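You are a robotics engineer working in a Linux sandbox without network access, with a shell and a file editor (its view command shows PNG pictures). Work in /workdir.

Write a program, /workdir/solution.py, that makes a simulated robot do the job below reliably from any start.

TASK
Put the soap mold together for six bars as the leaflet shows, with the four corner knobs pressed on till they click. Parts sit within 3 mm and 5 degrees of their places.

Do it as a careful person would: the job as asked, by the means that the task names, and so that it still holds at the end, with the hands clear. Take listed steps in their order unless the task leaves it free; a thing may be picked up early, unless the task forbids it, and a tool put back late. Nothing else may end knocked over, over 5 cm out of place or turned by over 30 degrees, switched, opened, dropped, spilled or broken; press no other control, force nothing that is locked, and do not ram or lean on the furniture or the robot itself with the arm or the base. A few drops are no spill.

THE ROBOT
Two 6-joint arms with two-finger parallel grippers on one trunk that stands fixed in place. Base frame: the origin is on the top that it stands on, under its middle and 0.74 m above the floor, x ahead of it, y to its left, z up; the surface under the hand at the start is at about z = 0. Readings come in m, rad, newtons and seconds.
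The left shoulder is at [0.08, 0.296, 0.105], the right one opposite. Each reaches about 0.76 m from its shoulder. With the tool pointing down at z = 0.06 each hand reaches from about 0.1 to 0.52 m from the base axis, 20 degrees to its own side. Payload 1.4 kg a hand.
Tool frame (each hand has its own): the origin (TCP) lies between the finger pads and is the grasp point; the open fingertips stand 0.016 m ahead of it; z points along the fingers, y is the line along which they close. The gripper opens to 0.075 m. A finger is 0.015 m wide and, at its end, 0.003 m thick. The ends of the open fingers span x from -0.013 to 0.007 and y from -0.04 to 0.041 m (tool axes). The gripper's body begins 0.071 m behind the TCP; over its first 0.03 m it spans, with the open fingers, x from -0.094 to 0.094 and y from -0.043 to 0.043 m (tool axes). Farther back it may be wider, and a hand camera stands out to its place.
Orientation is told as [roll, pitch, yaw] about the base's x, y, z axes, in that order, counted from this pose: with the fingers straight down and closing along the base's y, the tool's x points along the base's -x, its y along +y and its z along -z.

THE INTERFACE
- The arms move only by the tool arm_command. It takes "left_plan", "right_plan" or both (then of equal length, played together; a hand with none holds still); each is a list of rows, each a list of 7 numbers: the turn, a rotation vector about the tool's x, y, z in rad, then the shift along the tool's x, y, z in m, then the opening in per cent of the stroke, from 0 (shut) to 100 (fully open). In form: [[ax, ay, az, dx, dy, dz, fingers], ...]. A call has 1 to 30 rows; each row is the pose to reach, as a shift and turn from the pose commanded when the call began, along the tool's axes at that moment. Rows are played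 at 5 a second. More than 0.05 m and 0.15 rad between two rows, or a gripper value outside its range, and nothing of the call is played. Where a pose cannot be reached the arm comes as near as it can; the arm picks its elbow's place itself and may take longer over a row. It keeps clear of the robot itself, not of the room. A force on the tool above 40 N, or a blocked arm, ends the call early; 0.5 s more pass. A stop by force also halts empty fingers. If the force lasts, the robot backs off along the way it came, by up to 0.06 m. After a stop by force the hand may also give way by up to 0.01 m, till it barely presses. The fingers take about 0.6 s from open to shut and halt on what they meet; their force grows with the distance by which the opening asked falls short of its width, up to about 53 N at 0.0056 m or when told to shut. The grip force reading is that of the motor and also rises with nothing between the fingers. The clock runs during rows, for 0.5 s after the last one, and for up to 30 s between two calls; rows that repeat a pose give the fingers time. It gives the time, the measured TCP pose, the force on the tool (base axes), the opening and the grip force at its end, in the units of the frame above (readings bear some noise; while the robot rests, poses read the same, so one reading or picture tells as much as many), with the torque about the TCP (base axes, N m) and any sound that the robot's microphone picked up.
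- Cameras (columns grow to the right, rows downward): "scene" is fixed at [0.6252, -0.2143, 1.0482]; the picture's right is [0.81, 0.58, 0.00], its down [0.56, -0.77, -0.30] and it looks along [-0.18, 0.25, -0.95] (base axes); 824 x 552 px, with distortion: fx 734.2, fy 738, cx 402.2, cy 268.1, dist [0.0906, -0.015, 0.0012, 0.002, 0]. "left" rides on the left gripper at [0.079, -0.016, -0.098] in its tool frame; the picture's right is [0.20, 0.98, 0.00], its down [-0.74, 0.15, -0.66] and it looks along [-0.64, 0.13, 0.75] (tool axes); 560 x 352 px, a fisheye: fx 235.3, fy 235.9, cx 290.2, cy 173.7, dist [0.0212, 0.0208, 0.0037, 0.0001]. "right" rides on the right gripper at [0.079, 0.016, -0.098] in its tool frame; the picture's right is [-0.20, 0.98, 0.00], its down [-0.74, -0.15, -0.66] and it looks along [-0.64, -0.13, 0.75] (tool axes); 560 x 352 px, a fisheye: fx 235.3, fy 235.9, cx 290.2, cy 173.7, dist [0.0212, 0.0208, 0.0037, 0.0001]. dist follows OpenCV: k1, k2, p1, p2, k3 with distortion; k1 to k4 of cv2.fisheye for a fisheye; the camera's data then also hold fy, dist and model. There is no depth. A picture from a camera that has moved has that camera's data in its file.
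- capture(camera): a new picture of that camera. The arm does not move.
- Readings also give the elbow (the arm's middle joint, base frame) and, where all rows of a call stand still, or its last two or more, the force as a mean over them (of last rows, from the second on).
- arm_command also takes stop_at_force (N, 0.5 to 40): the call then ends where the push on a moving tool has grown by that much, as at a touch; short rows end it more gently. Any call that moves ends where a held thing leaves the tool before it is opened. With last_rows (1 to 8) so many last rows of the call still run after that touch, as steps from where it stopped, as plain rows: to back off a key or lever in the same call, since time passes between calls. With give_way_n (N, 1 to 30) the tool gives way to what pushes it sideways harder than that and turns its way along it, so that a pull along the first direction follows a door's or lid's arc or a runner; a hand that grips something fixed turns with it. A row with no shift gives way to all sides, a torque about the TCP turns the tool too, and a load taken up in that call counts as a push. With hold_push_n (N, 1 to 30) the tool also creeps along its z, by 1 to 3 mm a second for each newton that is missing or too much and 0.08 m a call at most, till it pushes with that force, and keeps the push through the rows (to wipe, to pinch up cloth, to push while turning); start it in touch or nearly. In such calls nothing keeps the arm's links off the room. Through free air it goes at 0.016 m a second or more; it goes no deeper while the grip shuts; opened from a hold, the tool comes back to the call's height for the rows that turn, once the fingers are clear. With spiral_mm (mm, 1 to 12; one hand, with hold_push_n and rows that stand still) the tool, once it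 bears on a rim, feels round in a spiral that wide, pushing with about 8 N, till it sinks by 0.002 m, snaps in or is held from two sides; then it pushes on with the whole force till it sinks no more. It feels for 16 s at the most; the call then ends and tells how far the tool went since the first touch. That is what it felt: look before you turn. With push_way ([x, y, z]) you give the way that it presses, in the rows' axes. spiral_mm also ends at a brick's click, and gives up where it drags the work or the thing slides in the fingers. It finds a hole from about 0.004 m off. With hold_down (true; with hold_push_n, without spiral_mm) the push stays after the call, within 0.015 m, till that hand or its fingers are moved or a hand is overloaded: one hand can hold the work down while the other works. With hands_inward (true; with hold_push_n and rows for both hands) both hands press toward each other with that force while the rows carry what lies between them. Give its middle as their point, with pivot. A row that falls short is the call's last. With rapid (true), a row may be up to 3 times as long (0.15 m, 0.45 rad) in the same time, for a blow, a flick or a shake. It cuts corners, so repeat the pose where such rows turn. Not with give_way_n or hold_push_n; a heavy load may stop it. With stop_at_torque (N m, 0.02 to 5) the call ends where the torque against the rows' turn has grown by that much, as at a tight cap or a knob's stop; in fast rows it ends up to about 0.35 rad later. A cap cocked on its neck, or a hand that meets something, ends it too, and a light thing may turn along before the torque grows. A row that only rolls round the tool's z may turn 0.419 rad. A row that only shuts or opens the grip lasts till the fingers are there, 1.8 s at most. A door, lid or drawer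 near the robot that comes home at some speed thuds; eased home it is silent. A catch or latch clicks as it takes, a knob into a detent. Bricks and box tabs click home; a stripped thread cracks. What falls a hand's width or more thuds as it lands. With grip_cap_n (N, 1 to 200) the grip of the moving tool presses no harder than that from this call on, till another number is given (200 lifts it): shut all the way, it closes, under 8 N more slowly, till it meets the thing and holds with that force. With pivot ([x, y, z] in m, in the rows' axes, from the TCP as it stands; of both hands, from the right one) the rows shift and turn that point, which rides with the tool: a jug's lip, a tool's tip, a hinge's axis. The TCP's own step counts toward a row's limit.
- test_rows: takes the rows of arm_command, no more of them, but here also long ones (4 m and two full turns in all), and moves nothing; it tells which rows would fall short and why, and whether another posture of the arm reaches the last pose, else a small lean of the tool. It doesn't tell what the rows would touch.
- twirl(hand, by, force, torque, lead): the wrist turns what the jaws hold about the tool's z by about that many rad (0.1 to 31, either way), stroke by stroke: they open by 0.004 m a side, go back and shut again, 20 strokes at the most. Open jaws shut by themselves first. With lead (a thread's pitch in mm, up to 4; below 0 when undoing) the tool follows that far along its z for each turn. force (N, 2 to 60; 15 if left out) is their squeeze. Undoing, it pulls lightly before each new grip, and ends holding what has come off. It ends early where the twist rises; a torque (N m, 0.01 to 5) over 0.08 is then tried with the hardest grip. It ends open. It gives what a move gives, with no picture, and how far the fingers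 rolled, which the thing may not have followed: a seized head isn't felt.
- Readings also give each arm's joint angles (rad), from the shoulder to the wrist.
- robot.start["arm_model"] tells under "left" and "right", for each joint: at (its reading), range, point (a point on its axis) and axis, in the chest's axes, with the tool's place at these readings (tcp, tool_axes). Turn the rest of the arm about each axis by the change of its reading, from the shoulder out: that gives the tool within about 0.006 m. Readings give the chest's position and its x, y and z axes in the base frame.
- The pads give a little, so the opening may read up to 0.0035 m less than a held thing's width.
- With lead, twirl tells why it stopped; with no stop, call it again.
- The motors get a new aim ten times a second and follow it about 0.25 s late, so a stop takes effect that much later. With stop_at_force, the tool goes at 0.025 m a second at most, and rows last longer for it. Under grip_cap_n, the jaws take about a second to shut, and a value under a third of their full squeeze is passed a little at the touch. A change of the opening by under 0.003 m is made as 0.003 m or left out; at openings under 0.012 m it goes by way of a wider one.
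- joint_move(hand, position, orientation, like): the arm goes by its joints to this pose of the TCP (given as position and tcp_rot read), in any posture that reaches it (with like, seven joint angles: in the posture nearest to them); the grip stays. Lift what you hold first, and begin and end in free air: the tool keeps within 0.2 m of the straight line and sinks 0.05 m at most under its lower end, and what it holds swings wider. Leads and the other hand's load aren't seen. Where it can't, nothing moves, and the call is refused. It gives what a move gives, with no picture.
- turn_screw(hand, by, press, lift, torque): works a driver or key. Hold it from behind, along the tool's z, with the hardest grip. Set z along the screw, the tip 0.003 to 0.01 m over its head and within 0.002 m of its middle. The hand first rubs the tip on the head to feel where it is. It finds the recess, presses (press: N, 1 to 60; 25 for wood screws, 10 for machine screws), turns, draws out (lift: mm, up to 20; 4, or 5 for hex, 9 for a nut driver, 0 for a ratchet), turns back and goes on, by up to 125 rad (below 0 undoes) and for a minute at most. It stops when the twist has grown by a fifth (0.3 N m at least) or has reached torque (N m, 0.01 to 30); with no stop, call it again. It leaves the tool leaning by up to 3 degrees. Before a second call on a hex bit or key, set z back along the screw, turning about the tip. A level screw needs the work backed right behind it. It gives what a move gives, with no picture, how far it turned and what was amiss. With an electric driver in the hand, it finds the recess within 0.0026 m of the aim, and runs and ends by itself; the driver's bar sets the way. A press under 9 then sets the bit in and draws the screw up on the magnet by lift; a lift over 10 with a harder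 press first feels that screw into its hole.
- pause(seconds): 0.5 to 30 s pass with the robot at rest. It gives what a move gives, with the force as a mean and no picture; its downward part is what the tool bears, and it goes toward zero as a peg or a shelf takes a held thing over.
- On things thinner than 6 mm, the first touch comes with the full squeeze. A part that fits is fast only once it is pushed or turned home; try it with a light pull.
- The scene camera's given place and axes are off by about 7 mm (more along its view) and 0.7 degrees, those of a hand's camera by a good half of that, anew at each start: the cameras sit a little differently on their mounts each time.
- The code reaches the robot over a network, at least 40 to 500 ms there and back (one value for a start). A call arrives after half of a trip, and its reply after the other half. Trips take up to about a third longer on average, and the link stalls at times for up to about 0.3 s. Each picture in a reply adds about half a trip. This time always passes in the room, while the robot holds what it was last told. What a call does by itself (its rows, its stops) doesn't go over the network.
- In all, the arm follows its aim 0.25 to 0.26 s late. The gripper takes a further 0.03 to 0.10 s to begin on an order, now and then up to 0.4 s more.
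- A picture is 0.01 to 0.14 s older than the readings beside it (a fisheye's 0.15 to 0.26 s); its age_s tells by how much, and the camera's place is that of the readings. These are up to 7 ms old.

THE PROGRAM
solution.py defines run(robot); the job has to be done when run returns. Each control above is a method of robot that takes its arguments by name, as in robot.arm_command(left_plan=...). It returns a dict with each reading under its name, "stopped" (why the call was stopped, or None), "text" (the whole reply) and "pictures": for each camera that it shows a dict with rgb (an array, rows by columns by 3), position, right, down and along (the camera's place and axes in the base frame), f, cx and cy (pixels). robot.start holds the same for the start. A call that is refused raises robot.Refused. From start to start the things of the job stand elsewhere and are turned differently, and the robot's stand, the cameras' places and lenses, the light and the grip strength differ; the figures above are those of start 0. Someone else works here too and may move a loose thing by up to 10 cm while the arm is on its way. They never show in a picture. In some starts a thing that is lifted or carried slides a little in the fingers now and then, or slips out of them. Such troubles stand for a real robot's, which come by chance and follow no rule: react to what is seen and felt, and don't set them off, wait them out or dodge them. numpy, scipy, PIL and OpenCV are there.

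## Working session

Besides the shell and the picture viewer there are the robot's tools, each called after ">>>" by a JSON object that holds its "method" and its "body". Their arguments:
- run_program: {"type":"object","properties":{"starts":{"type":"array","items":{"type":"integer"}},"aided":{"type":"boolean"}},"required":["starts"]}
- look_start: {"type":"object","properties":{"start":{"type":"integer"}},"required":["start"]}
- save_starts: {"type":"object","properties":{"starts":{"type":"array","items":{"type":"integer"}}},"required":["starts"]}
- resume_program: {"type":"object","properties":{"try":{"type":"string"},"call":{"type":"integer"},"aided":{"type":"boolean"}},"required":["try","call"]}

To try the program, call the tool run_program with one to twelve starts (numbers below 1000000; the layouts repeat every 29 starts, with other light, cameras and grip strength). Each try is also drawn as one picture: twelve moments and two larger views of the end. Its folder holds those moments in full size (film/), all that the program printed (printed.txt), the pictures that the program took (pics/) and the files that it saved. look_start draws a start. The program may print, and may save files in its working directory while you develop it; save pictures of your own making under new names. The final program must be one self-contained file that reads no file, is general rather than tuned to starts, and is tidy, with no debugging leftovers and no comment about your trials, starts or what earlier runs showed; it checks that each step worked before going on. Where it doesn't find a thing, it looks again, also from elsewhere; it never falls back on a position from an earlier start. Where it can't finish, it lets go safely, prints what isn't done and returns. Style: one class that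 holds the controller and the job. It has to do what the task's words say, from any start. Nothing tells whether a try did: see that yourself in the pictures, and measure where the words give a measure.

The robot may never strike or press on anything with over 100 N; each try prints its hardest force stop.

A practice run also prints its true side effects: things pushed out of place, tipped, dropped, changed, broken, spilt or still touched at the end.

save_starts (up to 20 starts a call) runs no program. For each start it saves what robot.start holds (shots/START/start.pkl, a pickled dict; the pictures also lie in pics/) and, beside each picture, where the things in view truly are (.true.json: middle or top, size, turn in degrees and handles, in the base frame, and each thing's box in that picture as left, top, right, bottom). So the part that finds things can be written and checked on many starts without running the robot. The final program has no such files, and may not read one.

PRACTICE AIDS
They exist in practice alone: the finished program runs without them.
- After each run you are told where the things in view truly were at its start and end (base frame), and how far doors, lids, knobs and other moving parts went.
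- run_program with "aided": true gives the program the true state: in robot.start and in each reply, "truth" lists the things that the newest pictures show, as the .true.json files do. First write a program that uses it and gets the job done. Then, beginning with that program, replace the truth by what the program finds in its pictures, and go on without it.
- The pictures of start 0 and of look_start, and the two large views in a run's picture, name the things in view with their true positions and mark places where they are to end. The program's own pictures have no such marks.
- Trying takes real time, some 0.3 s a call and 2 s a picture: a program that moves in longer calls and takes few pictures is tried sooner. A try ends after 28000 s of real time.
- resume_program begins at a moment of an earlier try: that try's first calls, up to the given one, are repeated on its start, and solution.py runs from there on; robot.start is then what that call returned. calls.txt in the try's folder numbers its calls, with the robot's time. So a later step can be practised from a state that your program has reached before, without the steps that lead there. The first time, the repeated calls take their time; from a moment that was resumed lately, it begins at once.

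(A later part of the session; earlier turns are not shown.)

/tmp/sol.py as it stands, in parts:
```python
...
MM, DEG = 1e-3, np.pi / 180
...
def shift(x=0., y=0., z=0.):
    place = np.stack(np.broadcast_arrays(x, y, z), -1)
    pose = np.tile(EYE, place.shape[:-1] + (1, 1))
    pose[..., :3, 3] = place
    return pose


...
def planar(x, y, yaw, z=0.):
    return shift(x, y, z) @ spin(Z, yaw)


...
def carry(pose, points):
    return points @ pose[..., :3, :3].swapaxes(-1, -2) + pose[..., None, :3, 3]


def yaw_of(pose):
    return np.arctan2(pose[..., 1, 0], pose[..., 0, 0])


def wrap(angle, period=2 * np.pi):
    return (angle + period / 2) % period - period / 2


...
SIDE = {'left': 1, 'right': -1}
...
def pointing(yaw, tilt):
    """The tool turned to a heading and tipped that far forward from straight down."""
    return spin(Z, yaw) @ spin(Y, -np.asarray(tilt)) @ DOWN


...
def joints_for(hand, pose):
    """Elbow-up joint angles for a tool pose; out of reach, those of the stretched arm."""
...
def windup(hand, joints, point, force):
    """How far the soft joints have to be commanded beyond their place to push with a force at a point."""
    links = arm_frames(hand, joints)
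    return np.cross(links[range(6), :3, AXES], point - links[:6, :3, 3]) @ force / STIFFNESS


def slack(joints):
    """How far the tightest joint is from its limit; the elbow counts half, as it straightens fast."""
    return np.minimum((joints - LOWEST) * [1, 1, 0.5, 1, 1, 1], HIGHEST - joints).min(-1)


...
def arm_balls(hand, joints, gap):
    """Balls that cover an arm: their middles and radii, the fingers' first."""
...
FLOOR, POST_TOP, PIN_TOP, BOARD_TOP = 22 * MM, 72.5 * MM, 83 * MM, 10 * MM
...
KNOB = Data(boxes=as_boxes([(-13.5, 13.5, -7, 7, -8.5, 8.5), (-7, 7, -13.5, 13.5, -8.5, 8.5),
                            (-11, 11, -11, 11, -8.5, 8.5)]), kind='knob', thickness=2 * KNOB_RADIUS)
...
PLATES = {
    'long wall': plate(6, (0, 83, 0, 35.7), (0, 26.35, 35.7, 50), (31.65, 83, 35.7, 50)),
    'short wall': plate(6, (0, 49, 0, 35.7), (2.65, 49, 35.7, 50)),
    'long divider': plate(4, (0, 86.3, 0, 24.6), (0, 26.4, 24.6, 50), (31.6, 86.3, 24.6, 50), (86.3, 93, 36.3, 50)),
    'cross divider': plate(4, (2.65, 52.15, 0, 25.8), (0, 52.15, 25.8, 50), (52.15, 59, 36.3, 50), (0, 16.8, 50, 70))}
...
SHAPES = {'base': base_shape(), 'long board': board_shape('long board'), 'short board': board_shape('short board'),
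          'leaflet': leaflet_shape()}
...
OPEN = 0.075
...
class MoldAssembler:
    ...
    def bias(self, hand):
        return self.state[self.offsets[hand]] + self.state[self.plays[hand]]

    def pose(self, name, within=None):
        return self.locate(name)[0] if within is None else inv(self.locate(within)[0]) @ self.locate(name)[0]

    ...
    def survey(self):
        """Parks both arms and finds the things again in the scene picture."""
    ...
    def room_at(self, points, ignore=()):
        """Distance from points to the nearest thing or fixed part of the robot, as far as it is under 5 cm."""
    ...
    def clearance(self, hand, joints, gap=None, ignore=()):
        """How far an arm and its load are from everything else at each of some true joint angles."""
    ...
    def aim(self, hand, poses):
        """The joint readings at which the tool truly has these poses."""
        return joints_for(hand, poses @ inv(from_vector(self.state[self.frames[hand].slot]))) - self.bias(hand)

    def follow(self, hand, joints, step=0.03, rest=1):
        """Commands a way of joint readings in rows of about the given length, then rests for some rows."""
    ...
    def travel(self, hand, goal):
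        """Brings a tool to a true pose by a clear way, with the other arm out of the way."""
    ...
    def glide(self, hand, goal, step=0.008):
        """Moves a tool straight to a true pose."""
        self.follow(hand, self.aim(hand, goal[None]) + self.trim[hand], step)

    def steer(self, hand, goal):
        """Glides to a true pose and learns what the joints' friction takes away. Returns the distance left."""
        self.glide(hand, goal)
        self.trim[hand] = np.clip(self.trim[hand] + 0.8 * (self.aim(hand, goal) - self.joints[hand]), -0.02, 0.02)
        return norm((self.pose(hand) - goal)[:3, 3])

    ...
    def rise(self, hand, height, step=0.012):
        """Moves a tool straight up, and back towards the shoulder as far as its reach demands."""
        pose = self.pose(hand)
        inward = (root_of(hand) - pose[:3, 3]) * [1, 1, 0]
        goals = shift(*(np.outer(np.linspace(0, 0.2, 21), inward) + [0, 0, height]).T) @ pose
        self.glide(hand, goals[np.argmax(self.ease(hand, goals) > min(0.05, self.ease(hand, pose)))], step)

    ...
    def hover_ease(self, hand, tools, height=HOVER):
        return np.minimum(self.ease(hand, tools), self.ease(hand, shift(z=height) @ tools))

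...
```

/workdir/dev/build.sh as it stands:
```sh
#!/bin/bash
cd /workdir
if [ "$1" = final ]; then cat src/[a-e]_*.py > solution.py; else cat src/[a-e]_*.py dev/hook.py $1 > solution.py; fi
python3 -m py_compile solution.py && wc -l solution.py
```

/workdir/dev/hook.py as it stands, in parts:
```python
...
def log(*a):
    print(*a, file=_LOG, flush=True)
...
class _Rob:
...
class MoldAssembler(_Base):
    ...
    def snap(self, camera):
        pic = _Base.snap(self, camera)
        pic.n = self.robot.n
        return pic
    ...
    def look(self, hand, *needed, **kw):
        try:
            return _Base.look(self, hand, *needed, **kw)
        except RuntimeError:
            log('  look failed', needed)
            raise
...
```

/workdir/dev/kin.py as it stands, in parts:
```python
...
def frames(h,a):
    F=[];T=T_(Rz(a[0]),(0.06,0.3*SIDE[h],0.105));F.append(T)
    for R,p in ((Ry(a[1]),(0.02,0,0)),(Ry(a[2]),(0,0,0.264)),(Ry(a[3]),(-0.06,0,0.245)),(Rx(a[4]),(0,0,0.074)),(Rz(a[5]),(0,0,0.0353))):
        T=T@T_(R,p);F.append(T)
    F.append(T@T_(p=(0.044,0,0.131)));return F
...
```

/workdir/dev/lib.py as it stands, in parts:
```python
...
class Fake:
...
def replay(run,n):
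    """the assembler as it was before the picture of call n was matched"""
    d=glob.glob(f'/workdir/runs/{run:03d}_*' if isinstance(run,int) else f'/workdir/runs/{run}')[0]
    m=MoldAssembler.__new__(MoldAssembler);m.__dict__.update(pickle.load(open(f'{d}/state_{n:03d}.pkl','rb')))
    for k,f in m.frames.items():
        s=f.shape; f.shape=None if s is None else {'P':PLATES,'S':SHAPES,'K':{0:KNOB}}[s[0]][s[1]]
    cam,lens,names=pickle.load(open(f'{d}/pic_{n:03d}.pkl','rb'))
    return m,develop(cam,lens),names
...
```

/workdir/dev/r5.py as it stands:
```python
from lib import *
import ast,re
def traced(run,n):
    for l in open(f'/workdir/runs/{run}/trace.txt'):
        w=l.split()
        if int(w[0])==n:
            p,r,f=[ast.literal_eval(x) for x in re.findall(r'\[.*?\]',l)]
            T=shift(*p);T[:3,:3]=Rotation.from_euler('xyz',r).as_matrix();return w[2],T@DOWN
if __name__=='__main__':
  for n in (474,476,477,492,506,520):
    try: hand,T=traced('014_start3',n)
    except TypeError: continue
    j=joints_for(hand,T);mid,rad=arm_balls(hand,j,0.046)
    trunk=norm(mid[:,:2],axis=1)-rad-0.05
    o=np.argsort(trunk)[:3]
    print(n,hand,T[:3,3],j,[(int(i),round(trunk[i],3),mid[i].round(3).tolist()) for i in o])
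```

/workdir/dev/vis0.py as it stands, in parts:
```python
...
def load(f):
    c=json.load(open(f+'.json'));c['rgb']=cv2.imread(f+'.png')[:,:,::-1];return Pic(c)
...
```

View /workdir/start0/pics/000_scene.png

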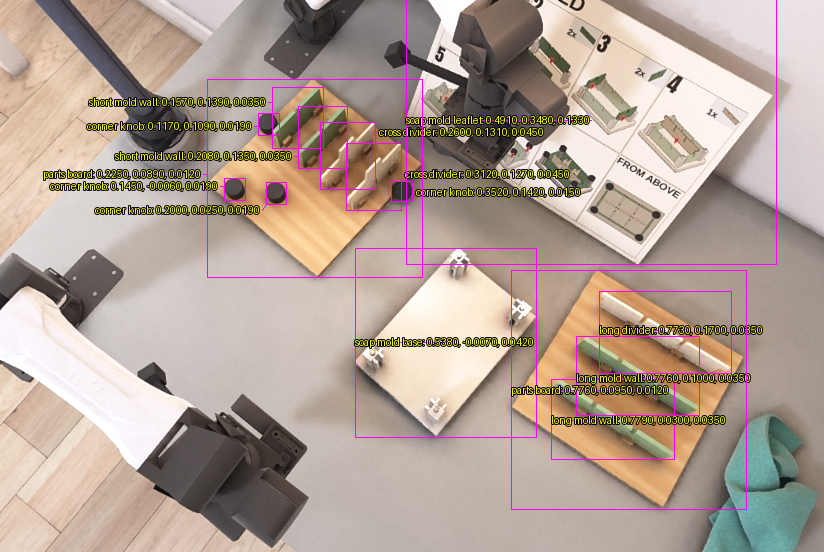

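```bash
cd /workdir && export OMP_NUM_THREADS=1 OPENBLAS_NUM_THREADS=1; grep -E "^>|!!|pull \[|tow plan|push \[| end |   at |#[0-9]+ arm" runs/014_start0/log.txt | cut -c1-200 | head -70; ls runs/014_start0 | grep -v "pkl" | head -60; sed -n 1,40p dev/truth_table.txt | cut -c1-200
```

```text
> survey #6 t=11 []
   at base [0.544 0.002] 84 | long board [0.783 0.103] 2 | short board [0.23  0.101] -5 knobs 4
> tow_base #7 t=11 []
> reach_for #7 t=11 ['right', 'base', 0.05, 0.05]
   tow plan [ 0.451 -0.179] 111 from [ 0.541 -0.001] 84
> survey #20 t=52 []
   at base [ 0.419 -0.165] 134 | long board [0.78  0.102] 2 | short board [0.227 0.098] -5 knobs 4
> pull_board #22 t=55 ['left']
> reach_for #22 t=55 ['left', 'long divider 2', 0.04, 0.035]
   pull [-0.15  -0.005  0.   ] from [0.784 0.098] 2
> survey #36 t=94 []
   at base [ 0.422 -0.167] 133 | long board [0.635 0.085] 3 | short board [0.231 0.098] -5 knobs 4
> pull_board #38 t=99 ['left']
> reach_for #38 t=99 ['left', 'long wall 1', 0.04, 0.035]
   pull [-0.02   0.001  0.   ] from [0.635 0.084] 3
> survey #50 t=128 []
   at base [ 0.423 -0.168] 134 | long board [0.621 0.08 ] 4 | short board [0.23  0.095] -5 knobs 4
> pull_board #52 t=133 ['left']
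> reach_for #52 t=133 ['left', 'long wall 1', 0.04, 0.035]
   pull [-0.02  -0.002  0.   ] from [0.622 0.08 ] 4
> survey #67 t=167 []
   at base [ 0.423 -0.168] 134 | long board [0.609 0.073] 6 | short board [0.231 0.096] -5 knobs 4
> pull_board #69 t=172 ['left']
> reach_for #69 t=172 ['left', 'long wall 1', 0.04, 0.035]
!! mishap the long wall 1 is not where it was expected
> withdraw #73 t=179 []
> survey #76 t=185 []
   #77 arm_command stopped in row 23 (left hand): the arm was blocked (forearm on something outside); the commanded pose is now the measured one []
!! mishap the left arm was stopped: stopped in row 23 (left hand): the arm was blocked (forearm on something outside); the commanded pose is now the measured one
> withdraw #79 t=191 []
> survey #82 t=195 []
   at base [ 0.423 -0.168] 134 | long board [0.609 0.073] 6 | short board [0.231 0.096] -5 knobs 4
> pull_board #85 t=199 ['left']
> reach_for #85 t=199 ['left', 'long wall 1', 0.04, 0.035]
   pull [-0.02  -0.002  0.   ] from [0.609 0.073] 6
> survey #97 t=226 []
   at base [ 0.423 -0.168] 134 | long board [0.587 0.06 ] 2 | short board [0.231 0.096] -5 knobs 4
> fit_plate #99 t=230 ['long wall']
> reach_for #99 t=230 ['left', 'long wall 1', 0.034]
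!! mishap the long wall 1 is not where it was expected
> withdraw #103 t=239 []
> survey #106 t=245 []
   at base [ 0.423 -0.168] 134 | long board [0.587 0.06 ] 2 | short board [0.231 0.096] -5 knobs 4
> fit_plate #108 t=250 ['long wall']
> reach_for #108 t=250 ['left', 'long wall 1', 0.034]
!! mishap the long wall 1 is not where it was expected
> withdraw #112 t=256 []
> survey #115 t=262 []
   at base [ 0.423 -0.168] 134 | long board [0.587 0.06 ] 2 | short board [0.231 0.096] -5 knobs 4
> fit_plate #117 t=267 ['long wall']
> reach_for #117 t=267 ['left', 'long wall 1', 0.034]
!! mishap the long wall 1 is not where it was expected
> withdraw #121 t=274 []
> survey #124 t=280 []
   at base [ 0.423 -0.168] 134 | long board [0.587 0.06 ] 2 | short board [0.231 0.096] -5 knobs 4
> fit_plate #126 t=285 ['long wall']
> reach_for #126 t=285 ['left', 'long wall 1', 0.034]
!! mishap the long wall 1 is not where it was expected
calls.txt
fail_left.jpg
fail_right.jpg
fail_scene.jpg
film
film.png
log.txt
m072_scene.jpg
m073_left.jpg
m078_scene.jpg
m079_left.jpg
m102_scene.jpg
m103_left.jpg
m111_scene.jpg
m112_left.jpg
m120_scene.jpg
m121_left.jpg
m129_scene.jpg
m130_left.jpg
o003.jpg
o006.jpg
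o007.jpg
o009.jpg
o011.jpg
o022.jpg
o025.jpg
o027.jpg
o038.jpg
o040.jpg
o042.jpg
o052.jpg
o055.jpg
o057.jpg
o069.jpg
o085.jpg
o087.jpg
o089.jpg
o099.jpg
o108.jpg
o117.jpg
o126.jpg
pics
printed.txt
solution.py
trace.txt
truth.txt
START 0 L [0.3867, 0.221, 0.1354] R [0.3985, -0.2965, 0.1194] cam [ 0.6252 -0.2143  1.0482] 734.2
    soap mold base 0.538,-0.007,0.042 y-95
    long mold wall 0.779,0.030,0.035 y2 | 0.776,0.100,0.035 y2
    short mold wall 0.157,0.139,0.035 y86 | 0.208,0.135,0.035 y86
    cross divider 0.260,0.131,0.045 y86 | 0.312,0.127,0.045 y86
    long divider 0.773,0.170,0.035 y2
    corner knob 0.145,-0.006,0.019 y118 | 0.200,0.025,0.019 y-4 | 0.117,0.109,0.019 y144 | 0.352,0.142,0.015 y154 t36
    soap mold leaflet 0.491,0.348,0.133 y0
    parts board 0.225,0.089,0.012 y-4 | 0.776,0.095,0.012 y2
START 1 L [0.3893, 0.22, 0.1256] R [0.3974, -0.2959, 0.1195] cam [ 0.5066 -0.1873  1.0859] 741.4
    soap mold base 0.506,0.084,0.042 y-62
    long mold wall 0.765,0.020,0.035 y-3 | 0.768,0.090,0.035 y-3
    short mold wall 0.153,0.138,0.035 y90 | 0.205,0.138,0.035 y90
    cross divider 0.257,0.138,0.045 y90 | 0.309,0.138,0.045 y90
    long divider 0.772,0.160,0.035 y-3
    corner knob 0.165,0.222,0.015 y2 t29 | 0.153,-0.011,0.019 y-68 | 0.337,0.031,0.019 y-60 | 0.191,0.050,0.019 y-138
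    soap mold leaflet 0.470,0.344,0.133 y0
    parts board 0.225,0.093,0.012 y0 | 0.768,0.085,0.012 y-3
START 2 L [0.1873, 0.6294, 0.1101] R [0.3989, -0.2966, 0.1192] cam [0.1024 0.1829 1.0887] 741.4
    soap mold base 0.320,0.205,0.042 y-1
    long mold wall 0.338,-0.102,0.035 y-91 | 0.408,-0.103,0.035 y-91
    short mold wall 0.438,0.547,0.035 y0 | 0.438,0.495,0.035 y0
    cross divider 0.438,0.443,0.045 y0 | 0.438,0.391,0.045 y0
    long divider 0.478,-0.105,0.035 y-91
    corner knob 0.310,0.580,0.019 y-180 | 0.328,0.495,0.019 y-90 | 0.308,0.372,0.019 y5 | 0.353,0.352,0.015 y112 t35
    teal washcloth 0.355,-0.280,0.023 y999
    parts board 0.403,-0.103,0.012 y-91 | 0.393,0.475,0.012 y-90
START 3 L [0.3881, 0.2205, 0.1253] R [0.399, -0.2961, 0.1168] cam [ 0.3022 -0.2787  1.0507] 693.6
    soap mold base 0.486,0.030,0.042 y-173
    long mold wall 0.780,0.020,0.035 y12 | 0.765,0.088,0.035 y12
    short mold wall 0.153,0.138,0.035 y90 | 0.205,0.138,0.035 y90
    cross divider 0.257,0.138,0.045 y90 | 0.309,0.138,0.045 y90
    long divider 0.751,0.157,0.035 y12
    corner knob 0.094,0.158,0.009 y162 | 0.101,0.077,0.014 y-115 t30 | 0.122,0.009,0.019 y-9 | 0.309,0.028,0.019 y0
    soap mold leaflet 0.521,0.348,0.133 y0
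    parts board 0.225,0.093,0.012 y0 | 0.766,0.084,0.012 y12
START 4 L [0.3885, 0.2202, 0.1256] R [0.3966, -0.2961, 0.1196] cam [ 0.5106 -0.2767  1.066 ] 741.4
    soap mold base 0.539,0.015,0.042 y-109
    long mold wall 0.775,0.028,0.035 y0 | 0.775,0.098,0.035 y0
    short mold wall 0.153,0.138,0.035 y90 | 0.205,0.138,0.035 y90
```

```bash
cd /workdir && export OMP_NUM_THREADS=1 OPENBLAS_NUM_THREADS=1; awk '$1>=66 && $1<=84' runs/014_start0/trace.txt | cut -c1-170; sed -n 66,84p runs/014_start0/calls.txt | cut -c1-250; cat > dev/r2.py <<'EOF'
from r5 import *
m,pic,names=replay('014_start0',69)
for n in (74,75,76,77):
    try: hand,T=traced('014_start0',n)
    except TypeError: continue
    j=joints_for(hand,T);mid,rad=arm_balls(hand,j+m.bias(hand),0.046)
    r=m.room_at(mid)-rad
    print(n,hand,T[:3,3],j,m.bias(hand),r.min(),r.argmin(),mid[r.argmin()], m.pose('leaflet')[:3,3],yaw_of(m.pose('leaflet'))/DEG)
EOF
cd dev && python3 r2.py
```

```text
66 165.0 left [0.514, 0.0692, 0.0463] [-0.002, -0.651, 0.087] [-1.0, 0.7, -0.7] 0.0302
67 166.8 left [0.5127, 0.0698, 0.0905] [0.005, -0.644, 0.082] [-0.6, 0.1, -0.4] 0.0302
68 171.6 left [0.2513, 0.2587, 0.3589] [0.004, -0.939, -0.211] [0.1, -0.6, -0.2] 0.0302
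70 178.9 left [0.5121, 0.0685, 0.0871] [0.003, -0.503, 0.136] [-0.1, 0.2, -0.2] 0.0401
74 181.6 left [0.5125, 0.0701, 0.0881] [0.004, -0.503, 0.14] [7.0, -3.5, 2.3] 0.0401
75 183.2 left [0.5123, 0.0691, 0.0883] [0.004, -0.503, 0.138] [-1.6, 0.9, -1.6] 0.0542
76 185.0 left [0.5112, 0.0699, 0.1484] [0.002, -0.505, 0.138] [-2.0, 1.8, -0.8] 0.0542
77 191.0 left [0.2164, 0.2301, 0.5277] [-0.899, -1.335, 0.558] [1.6, 1.9, 1.3] 0.0542
80 192.4 left [0.2164, 0.2301, 0.5277] [-0.899, -1.335, 0.557] [2.4, 1.9, 1.6] 0.0542
81 194.0 left [0.2152, 0.2296, 0.5291] [-0.909, -1.334, 0.56] [-0.5, -0.3, -1.7] 0.0682
82 195.0 left [0.2146, 0.2289, 0.5299] [-0.928, -1.333, 0.574] [-0.2, 0.4, 4.0] 0.0682
84 199.0 left [0.2518, 0.2597, 0.3585] [-0.004, -0.939, -0.2] [0.1, 0.8, -0.5] 0.0682
66 165.0 s arm_command
67 166.8 s arm_command
68 171.6 s arm_command
69 171.7 s capture
70 178.9 s arm_command
71 179.0 s capture
72 180.2 s capture
73 180.5 s capture
74 181.6 s arm_command
75 183.2 s arm_command
76 185.0 s arm_command
77 191.0 s arm_command
78 191.1 s capture
79 191.3 s capture
80 192.4 s arm_command
81 194.0 s arm_command
82 195.0 s arm_command
83 195.8 s joint_move
84 199.0 s arm_command
74 left [0.512 0.07  0.088] [-0.522  0.718  1.017  0.999 -0.304 -0.599] [ 0.005 -0.02   0.028 -0.041  0.007  0.05 ] 0.012614234829083089 31 [0.15  0.249 0.205] [ 0.502  0.357 -0.   ] -0.15319600865286
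75 left [0.512 0.069 0.088] [-0.523  0.719  1.014  1.001 -0.304 -0.599] [ 0.005 -0.02   0.028 -0.041  0.007  0.05 ] 0.012484868563189457 31 [0.15  0.249 0.204] [ 0.502  0.357 -0.   ] -0.15319600865286
76 left [0.511 0.07  0.148] [-0.523  0.8    0.628  1.303 -0.303 -0.598] [ 0.005 -0.02   0.028 -0.041  0.007  0.05 ] 0.01943118155773977 31 [0.157 0.245 0.197] [ 0.502  0.357 -0.   ] -0.15319600865286
77 left [0.216 0.23  0.528] [-0.595 -0.343  0.617  1.447 -0.238 -0.221] [ 0.005 -0.02   0.028 -0.041  0.007  0.05 ] 0.03454135058346492 31 [0.038 0.315 0.227] [ 0.502  0.357 -0.   ] -0.15319600865286
```

View /workdir/runs/014_start0/m078_scene.jpg

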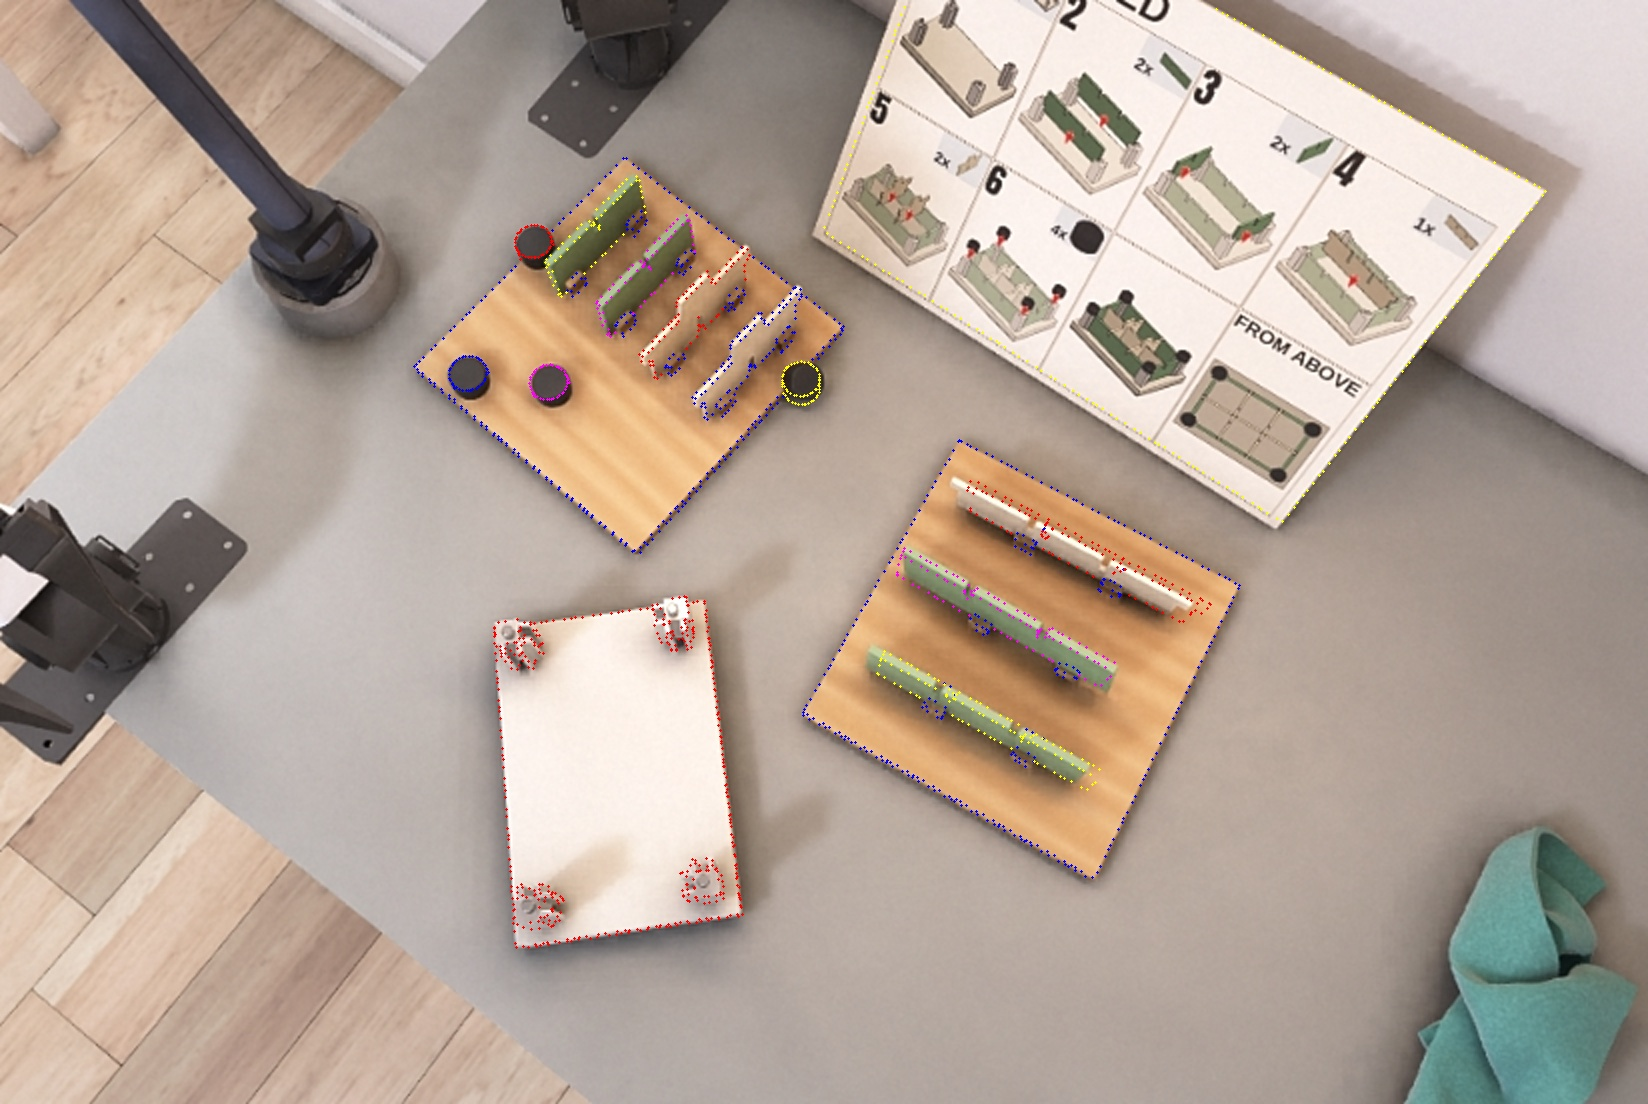

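View /workdir/runs/014_start0/film.png

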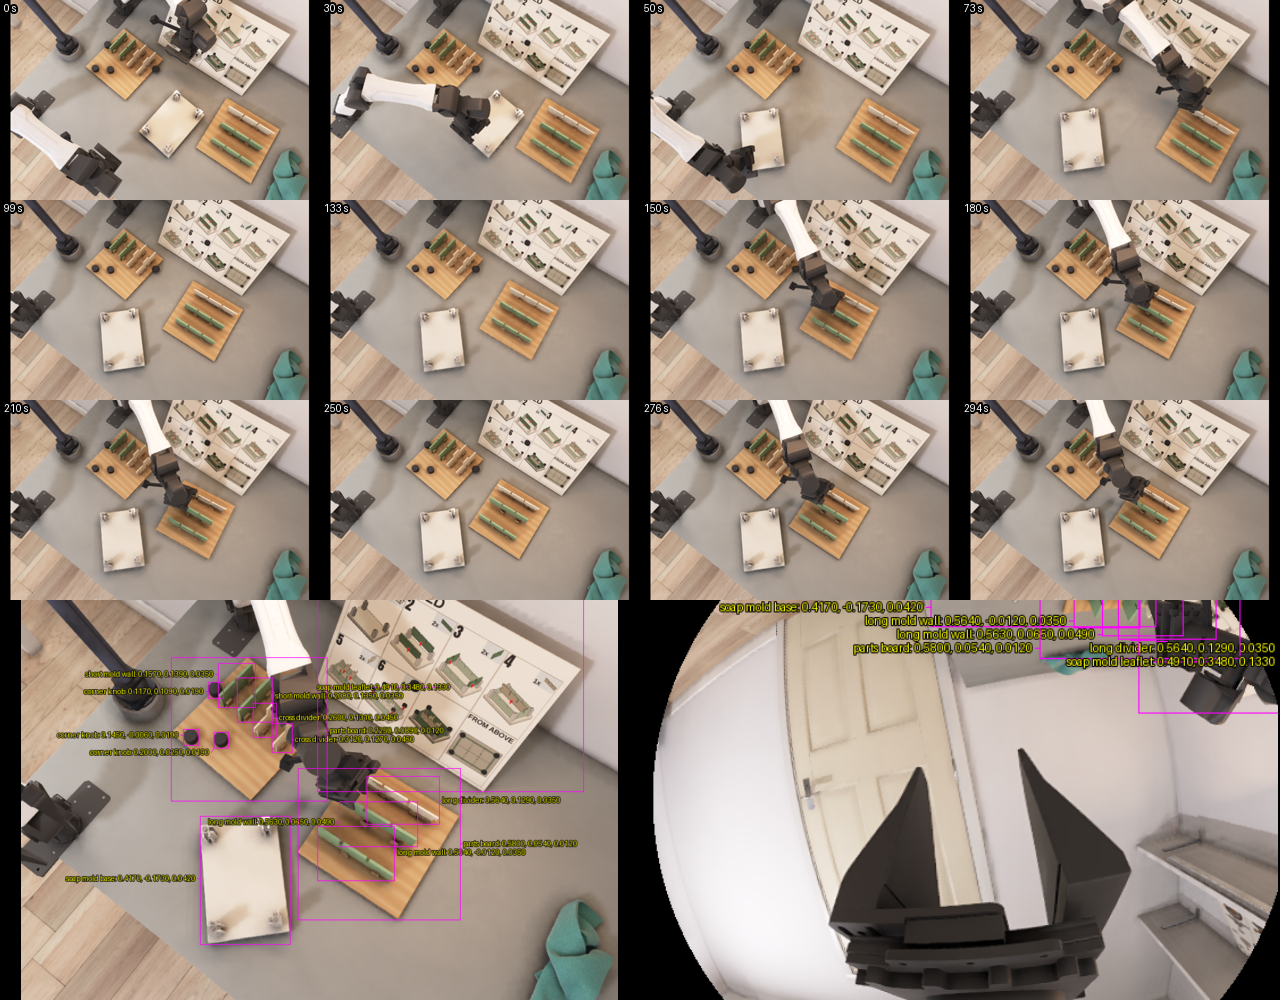

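View /workdir/runs/014_start0/m079_left.jpg

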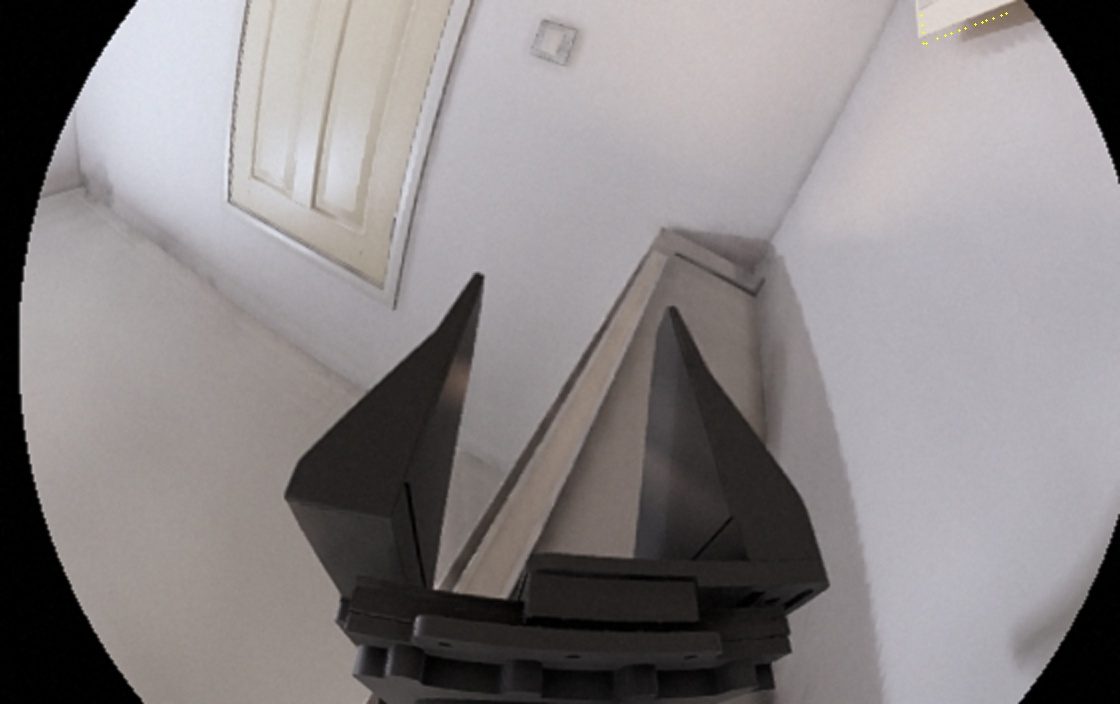

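```bash
cd /workdir && export OMP_NUM_THREADS=1 OPENBLAS_NUM_THREADS=1; cat > dev/r2.py <<'EOF'
from r5 import *
hand,T=traced('014_start0',77)
j=joints_for(hand,T);mid,rad=arm_balls(hand,j,0.046)
print(np.c_[mid,rad][22:])
for h in (0.2,-0.2):
  mid,rad=arm_balls(hand,np.array([h,-0.55,1.4,1.35,0,0]),0.046);print(np.c_[mid,rad][22:])
ims=[]
for s in (0,3,4,9,13,19,22,27):
    for n in (3,6):
        ims.append(cv2.resize(cv2.imread(f'/workdir/runs/014_start{s}/o00{n}.jpg'),(420,264))[::-1,::-1])
cv2.imwrite('/tmp/m.png',np.vstack([np.hstack(ims[i:i+4]) for i in range(0,16,4)]))
EOF
cd dev && python3 r2.py
```

```text
[[ 0.102  0.24   0.467  0.022]
 [ 0.107  0.251  0.501  0.014]
 [ 0.106  0.28   0.589  0.04 ]
 [ 0.071  0.293  0.595  0.042]
 [ 0.01   0.334  0.606  0.042]
 [ 0.003  0.339  0.354  0.05 ]
 [-0.027  0.359  0.426  0.042]
 [-0.018  0.353  0.485  0.036]
 [-0.004  0.344  0.543  0.036]
 [ 0.04   0.313  0.227  0.042]
 [ 0.022  0.326  0.289  0.042]]
[[ 0.127  0.297  0.354  0.022]
 [ 0.144  0.307  0.385  0.014]
 [ 0.175  0.323  0.471  0.04 ]
 [ 0.145  0.317  0.493  0.042]
 [ 0.086  0.305  0.537  0.042]
 [-0.056  0.277  0.33   0.05 ]
 [-0.047  0.278  0.411  0.042]
 [-0.006  0.287  0.454  0.036]
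 [ 0.038  0.296  0.494  0.036]
 [ 0.013  0.29   0.216  0.042]
 [-0.02   0.284  0.271  0.042]]
[[ 0.121  0.271  0.354  0.022]
 [ 0.14   0.274  0.385  0.014]
 [ 0.175  0.277  0.471  0.04 ]
 [ 0.145  0.283  0.493  0.042]
 [ 0.086  0.295  0.537  0.042]
 [-0.056  0.323  0.33   0.05 ]
 [-0.047  0.322  0.411  0.042]
 [-0.006  0.313  0.454  0.036]
 [ 0.038  0.304  0.494  0.036]
 [ 0.013  0.31   0.216  0.042]
 [-0.02   0.316  0.271  0.042]]
```

View /tmp/m.png

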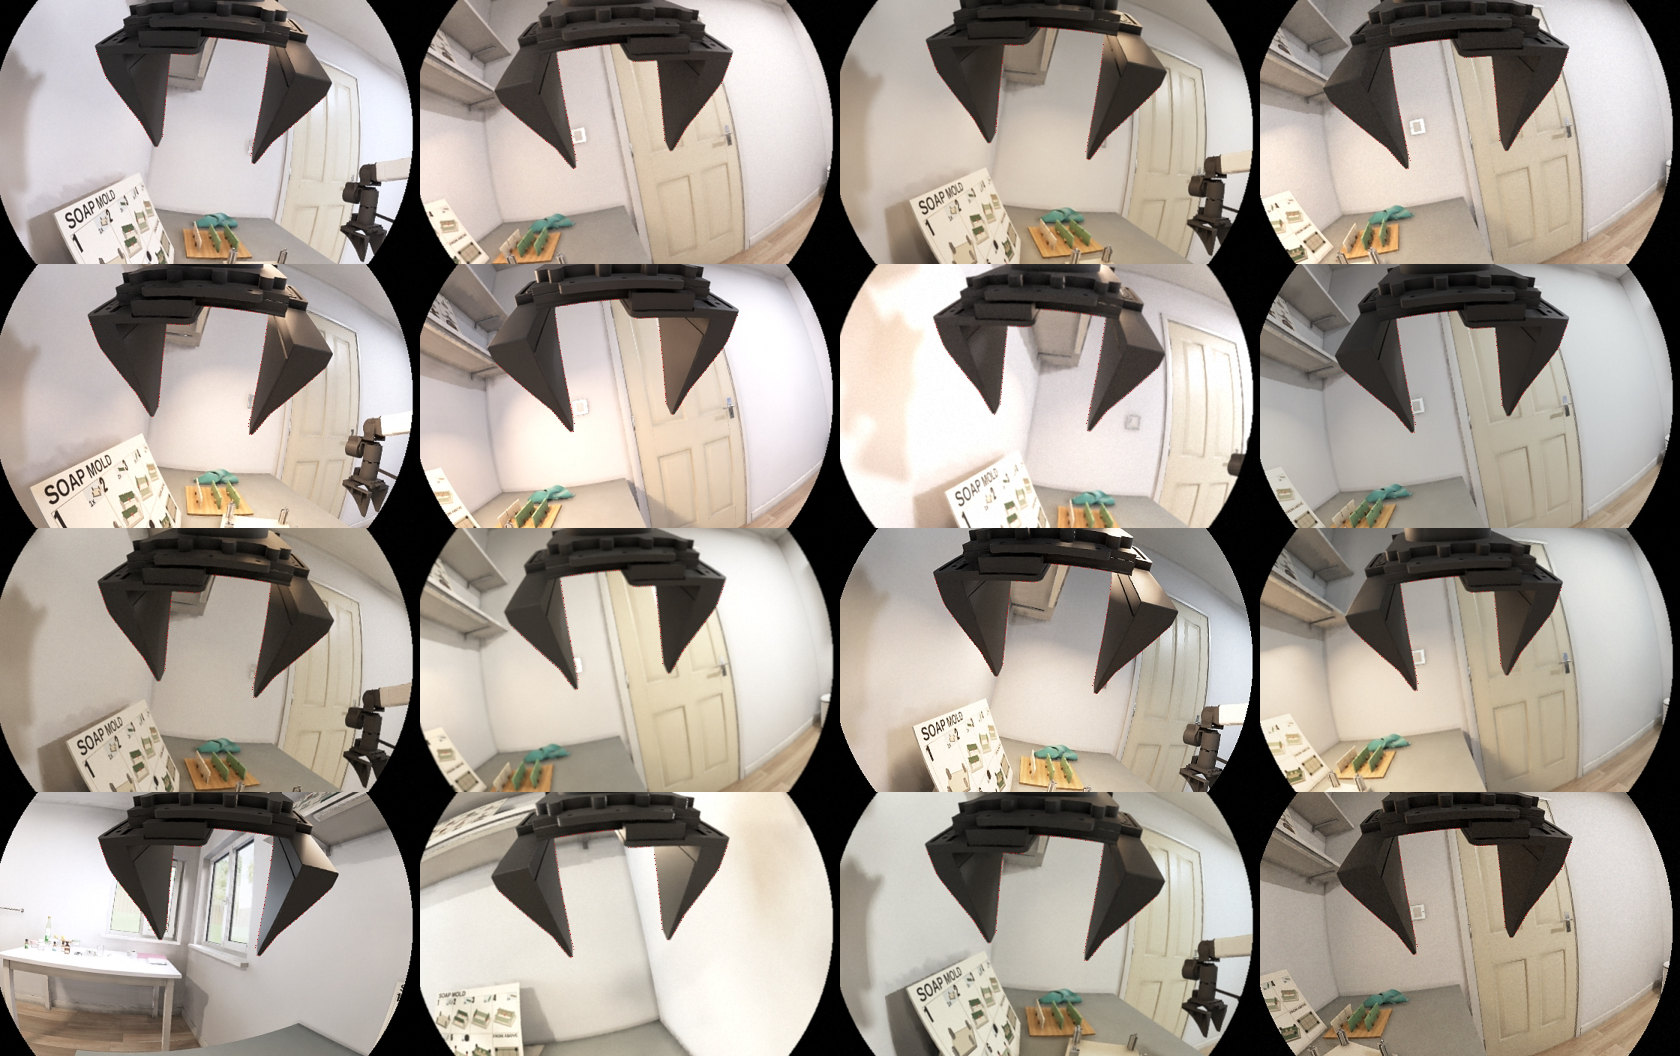

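```bash
cd /workdir && export OMP_NUM_THREADS=1 OPENBLAS_NUM_THREADS=1; cat > dev/t8.py <<'EOF'
from lib import *
for n in range(29):
    r=Fake(n);o=f'{n:2d}'
    for x in sorted([x for x in r.true if x['name'] in('long mold wall','long divider')],key=lambda x:x['centre'][1]):
        half=0.083 if 'wall' in x['name'] else 0.093
        P=planar(*x['centre'][:2],wrap(x['yaw']*DEG,np.pi),BOARD_TOP)
        if P[0,3]<0.6: continue
        o+=f" | {x['name'][5]} {P[0,3]:.3f},{P[1,3]:.3f} {yaw_of(P)/DEG:3.0f}"
        tilts=np.arange(20,81,5)*DEG
        best=max((e,h,t) for h in SIDE for e,t in zip(slack(joints_for(h,P@shift(0.008-half,0,0.042)@pointing(0,tilts))),tilts))
        firsts={h:[round(t/DEG) for e,t in zip(slack(joints_for(h,P@shift(0.008-half,0,0.042)@pointing(0,tilts))),tilts) if e>0.06][:1] for h in SIDE}
        second={h:[round(t/DEG) for e,t in zip(slack(joints_for(h,P@shift(-0.048-0.085,0,0.042)@pointing(0,tilts))),tilts) if e>0.1][:1] for h in SIDE}
        o+=f" e{best[0]:.2f}{best[1][0]}{best[2]/DEG:.0f} {firsts['left']}{firsts['right']}>{second['left']}{second['right']}"
    print(o)
EOF
cd dev && python3 t8.py; grep -n -i "drag\|press\|hook" ex*.py | head
```

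```text
 0 | m 0.779,0.030   2 e0.39l80 [65][75]>[50][60] | m 0.776,0.100   2 e0.53l80 [55][]>[40][70] | d 0.773,0.170   2 e0.65l80 [45][]>[35][]
 1 | m 0.765,0.020  -3 e0.47l80 [60][70]>[45][55] | m 0.768,0.090  -3 e0.57l80 [50][]>[40][75] | d 0.772,0.160  -3 e0.66l80 [45][]>[35][]
 2
 3 | m 0.780,0.020  12 e0.39r80 [75][65]>[65][50] | m 0.765,0.088  12 e0.47l80 [60][75]>[50][55] | d 0.751,0.157  12 e0.64l80 [45][]>[35][70]
 4 | m 0.775,0.028   0 e0.42l80 [65][75]>[50][60] | m 0.775,0.098   0 e0.55l80 [55][]>[40][75] | d 0.775,0.168   0 e0.65l80 [45][]>[35][]
 5 | m 0.766,0.026   2 e0.44l80 [60][70]>[50][55] | m 0.763,0.096   2 e0.57l80 [50][]>[40][65] | d 0.761,0.166   2 e0.68l80 [45][]>[35][]
 6 | m 0.781,0.024  -5 e0.43l80 [60][80]>[50][65] | m 0.787,0.094  -5 e0.53l80 [55][]>[45][] | d 0.793,0.164  -5 e0.61l80 [50][]>[40][]
 7 | m 0.780,0.034   1 e0.41l80 [65][75]>[50][60] | m 0.779,0.104   1 e0.54l80 [55][]>[40][75] | d 0.779,0.174   1 e0.64l80 [45][]>[35][]
 8 | m 0.773,0.027   2 e0.41l80 [65][70]>[50][55] | m 0.771,0.097   2 e0.55l80 [55][]>[40][70] | d 0.769,0.167   2 e0.66l80 [45][]>[35][]
 9 | m 0.766,0.041   0 e0.48l80 [60][75]>[45][60] | m 0.766,0.111   0 e0.59l80 [50][]>[40][75] | d 0.765,0.181   0 e0.69l80 [45][]>[35][]
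10 | m 0.767,0.018  -3 e0.46l80 [60][70]>[45][55] | m 0.771,0.088  -3 e0.56l80 [55][]>[40][75] | d 0.775,0.158  -3 e0.65l80 [45][]>[35][]
11 | m 0.750,0.024 -11 e0.57l80 [55][75]>[40][65] | m 0.764,0.092 -11 e0.61l80 [50][]>[35][] | d 0.777,0.161 -11 e0.66l80 [45][]>[35][]
12 | m 0.785,0.030   3 e0.36l80 [65][75]>[55][60] | m 0.781,0.100   3 e0.51l80 [55][]>[45][70] | d 0.777,0.170   3 e0.64l80 [50][]>[35][]
13 | m 0.758,0.029   9 e0.43r80 [65][60]>[55][50] | m 0.747,0.098   9 e0.57l80 [50][75]>[40][55] | d 0.736,0.167   9 e0.72l80 [40][]>[30][70]
14 | m 0.735,0.038  -3 e0.60l80 [50][65]>[40][55] | m 0.739,0.108  -3 e0.68l80 [45][]>[30][70] | d 0.743,0.177  -3 e0.75l80 [40][]>[30][]
15 | m 0.761,0.032  -4 e0.51l80 [55][75]>[45][60] | m 0.766,0.102  -4 e0.60l80 [50][]>[40][80] | d 0.770,0.171  -4 e0.68l80 [45][]>[35][]
16 | m 0.762,0.029  -2 e0.49l80 [60][70]>[45][55] | m 0.764,0.099  -2 e0.59l80 [50][]>[40][75] | d 0.767,0.169  -2 e0.68l80 [45][]>[35][]
17 | m 0.743,0.039  -2 e0.57l80 [50][65]>[40][55] | m 0.745,0.109  -2 e0.66l80 [45][]>[35][70] | d 0.748,0.179  -2 e0.74l80 [40][]>[30][]
18 | m 0.786,0.028  -2 e0.40l80 [65][80]>[50][60] | m 0.788,0.098  -2 e0.51l80 [55][]>[45][80] | d 0.790,0.168  -2 e0.61l80 [50][]>[40][]
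19 | m 0.795,0.041   1 e0.36l80 [65][]>[55][65] | m 0.794,0.111   1 e0.49l80 [60][]>[45][80] | d 0.793,0.181   1 e0.61l80 [50][]>[40][]
20 | m 0.784,0.028  -8 e0.45l80 [60][]>[50][70] | m 0.793,0.097  -8 e0.52l80 [55][]>[45][] | d 0.802,0.166  -8 e0.59l80 [50][]>[40][]
21 | m 0.762,0.024  -8 e0.52l80 [55][75]>[45][65] | m 0.772,0.093  -8 e0.58l80 [50][]>[40][] | d 0.781,0.162  -8 e0.65l80 [45][]>[35][]
22
23 | m 0.762,0.028   5 e0.42l80 [60][65]>[50][50] | m 0.756,0.097   5 e0.57l80 [50][80]>[40][60] | d 0.750,0.167   5 e0.70l80 [40][]>[30][80]
24 | m 0.781,0.019  -1 e0.39l80 [65][75]>[50][60] | m 0.783,0.089  -1 e0.51l80 [55][]>[45][75] | d 0.784,0.159  -1 e0.62l80 [50][]>[40][]
25
26 | m 0.779,0.040  -3 e0.46l80 [60][80]>[45][65] | m 0.783,0.110  -3 e0.55l80 [55][]>[40][] | d 0.787,0.180  -3 e0.63l80 [50][]>[40][]
27 | m 0.769,0.040   3 e0.45l80 [60][70]>[50][55] | m 0.765,0.110   3 e0.58l80 [50][]>[40][70] | d 0.762,0.180   3 e0.69l80 [45][]>[35][]
28 | m 0.789,0.024  12 e0.34r80 [80][70]>[65][55] | m 0.774,0.092  12 e0.44l80 [60][80]>[50][60] | d 0.760,0.161  12 e0.62l80 [50][]>[40][70]
ex1.py:18:    np.set_printoptions(precision=4,suppress=True,linewidth=160)
ex2.py:16:    np.set_printoptions(precision=4,suppress=True,linewidth=160)
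ex3.py:3:    np.set_printoptions(precision=4,suppress=True,linewidth=160)
exlib.py:2:np.set_printoptions(precision=4,suppress=True,linewidth=160)
```

```bash
cd /workdir && export OMP_NUM_THREADS=1 OPENBLAS_NUM_THREADS=1; cat >> dev/hook.py <<'EOF'
def resumed(robot, run, n):
    """the assembler as it stood at picture call n of an earlier run"""
    m = MoldAssembler.__new__(MoldAssembler)
    m.__dict__.update(_pk.load(open(f'/workdir/runs/{run}/state_{n:03d}.pkl', 'rb')))
    for f in m.frames.values():
        f.shape = None if f.shape is None else {'P': PLATES, 'S': SHAPES, 'K': {0: KNOB}}[f.shape[0]][f.shape[1]]
    m.robot = _Rob(robot)
    m.robot.n = n
    return m
def true_of(m, word):
    T = m.robot.truth['things'] if isinstance(m.robot.truth, dict) else m.robot.truth
    return [(t['name'], t.get('centre'), t.get('yaw'), t.get('tilt')) for t in T if word in t['name']]
EOF
cat > dev/ex6.py <<'EOF'
def run(robot):
    m = resumed(robot, '014_start0', 22)
    m.survey()
    hand = 'left'
    m.opening[hand] = 100
    def grip(tilt): return shift(-0.104, 0.04, BOARD_TOP) @ pointing(0, tilt * DEG) @ shift(-7 * MM, 0, -16 * MM)
    for F in (8, 14, 20):
        B = m.pose('long board')
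        tilt = next(t for t in range(20, 60, 2) if m.hover_ease(hand, B @ grip(t), 0.02) > 0.06)
        g = grip(tilt)
        log('F', F, 'tilt', tilt, 'clear', m.clearance(hand, joints_for(hand, B @ g), OPEN, ['long board']))
        m.travel(hand, shift(z=0.02) @ B @ g)
        m.look(hand, 'long board')
        m.steer(hand, shift(z=0.008) @ m.pose('long board') @ g)
        m.look(hand, 'long board')
        log('before', true_of(m, 'board'))
        T = m.pose('long board') @ g
        m.glide(hand, T, 0.004)
        def pushing(T, force):
            j = m.aim(hand, T)
            return j + windup(hand, j, carry(T, np.array([[7 * MM, 0, 16 * MM]]))[0], force)
        m.follow(hand, np.array([pushing(T, [0, 0, -f]) for f in np.linspace(0, F, 8)]), 0.02, 3)
        log('pressed', m.pose(hand)[:3, 3] - T[:3, 3], m.reading['left_force'], m.reading['text'][-200:] if 'short' in m.reading['text'] else '')
        for k in range(1, 5):
            m.follow(hand, pushing(shift(-0.02 * k) @ T, [0, 0, -F])[None], 0.008, 3)
            m.snap(hand)
            log(k, m.pose(hand)[:3, 3] - T[:3, 3], m.reading['left_force'], true_of(m, 'board'))
        m.follow(hand, np.array([pushing(m.pose(hand), [0, 0, -f]) for f in np.linspace(F, 0, 6)]), 0.02, 2)
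        m.rise(hand, 0.04)
        m.survey()
        log('after', true_of(m, 'long'), true_of(m, 'board'))
EOF
dev/build.sh dev/ex6.py
```

```text
1804 solution.py
```

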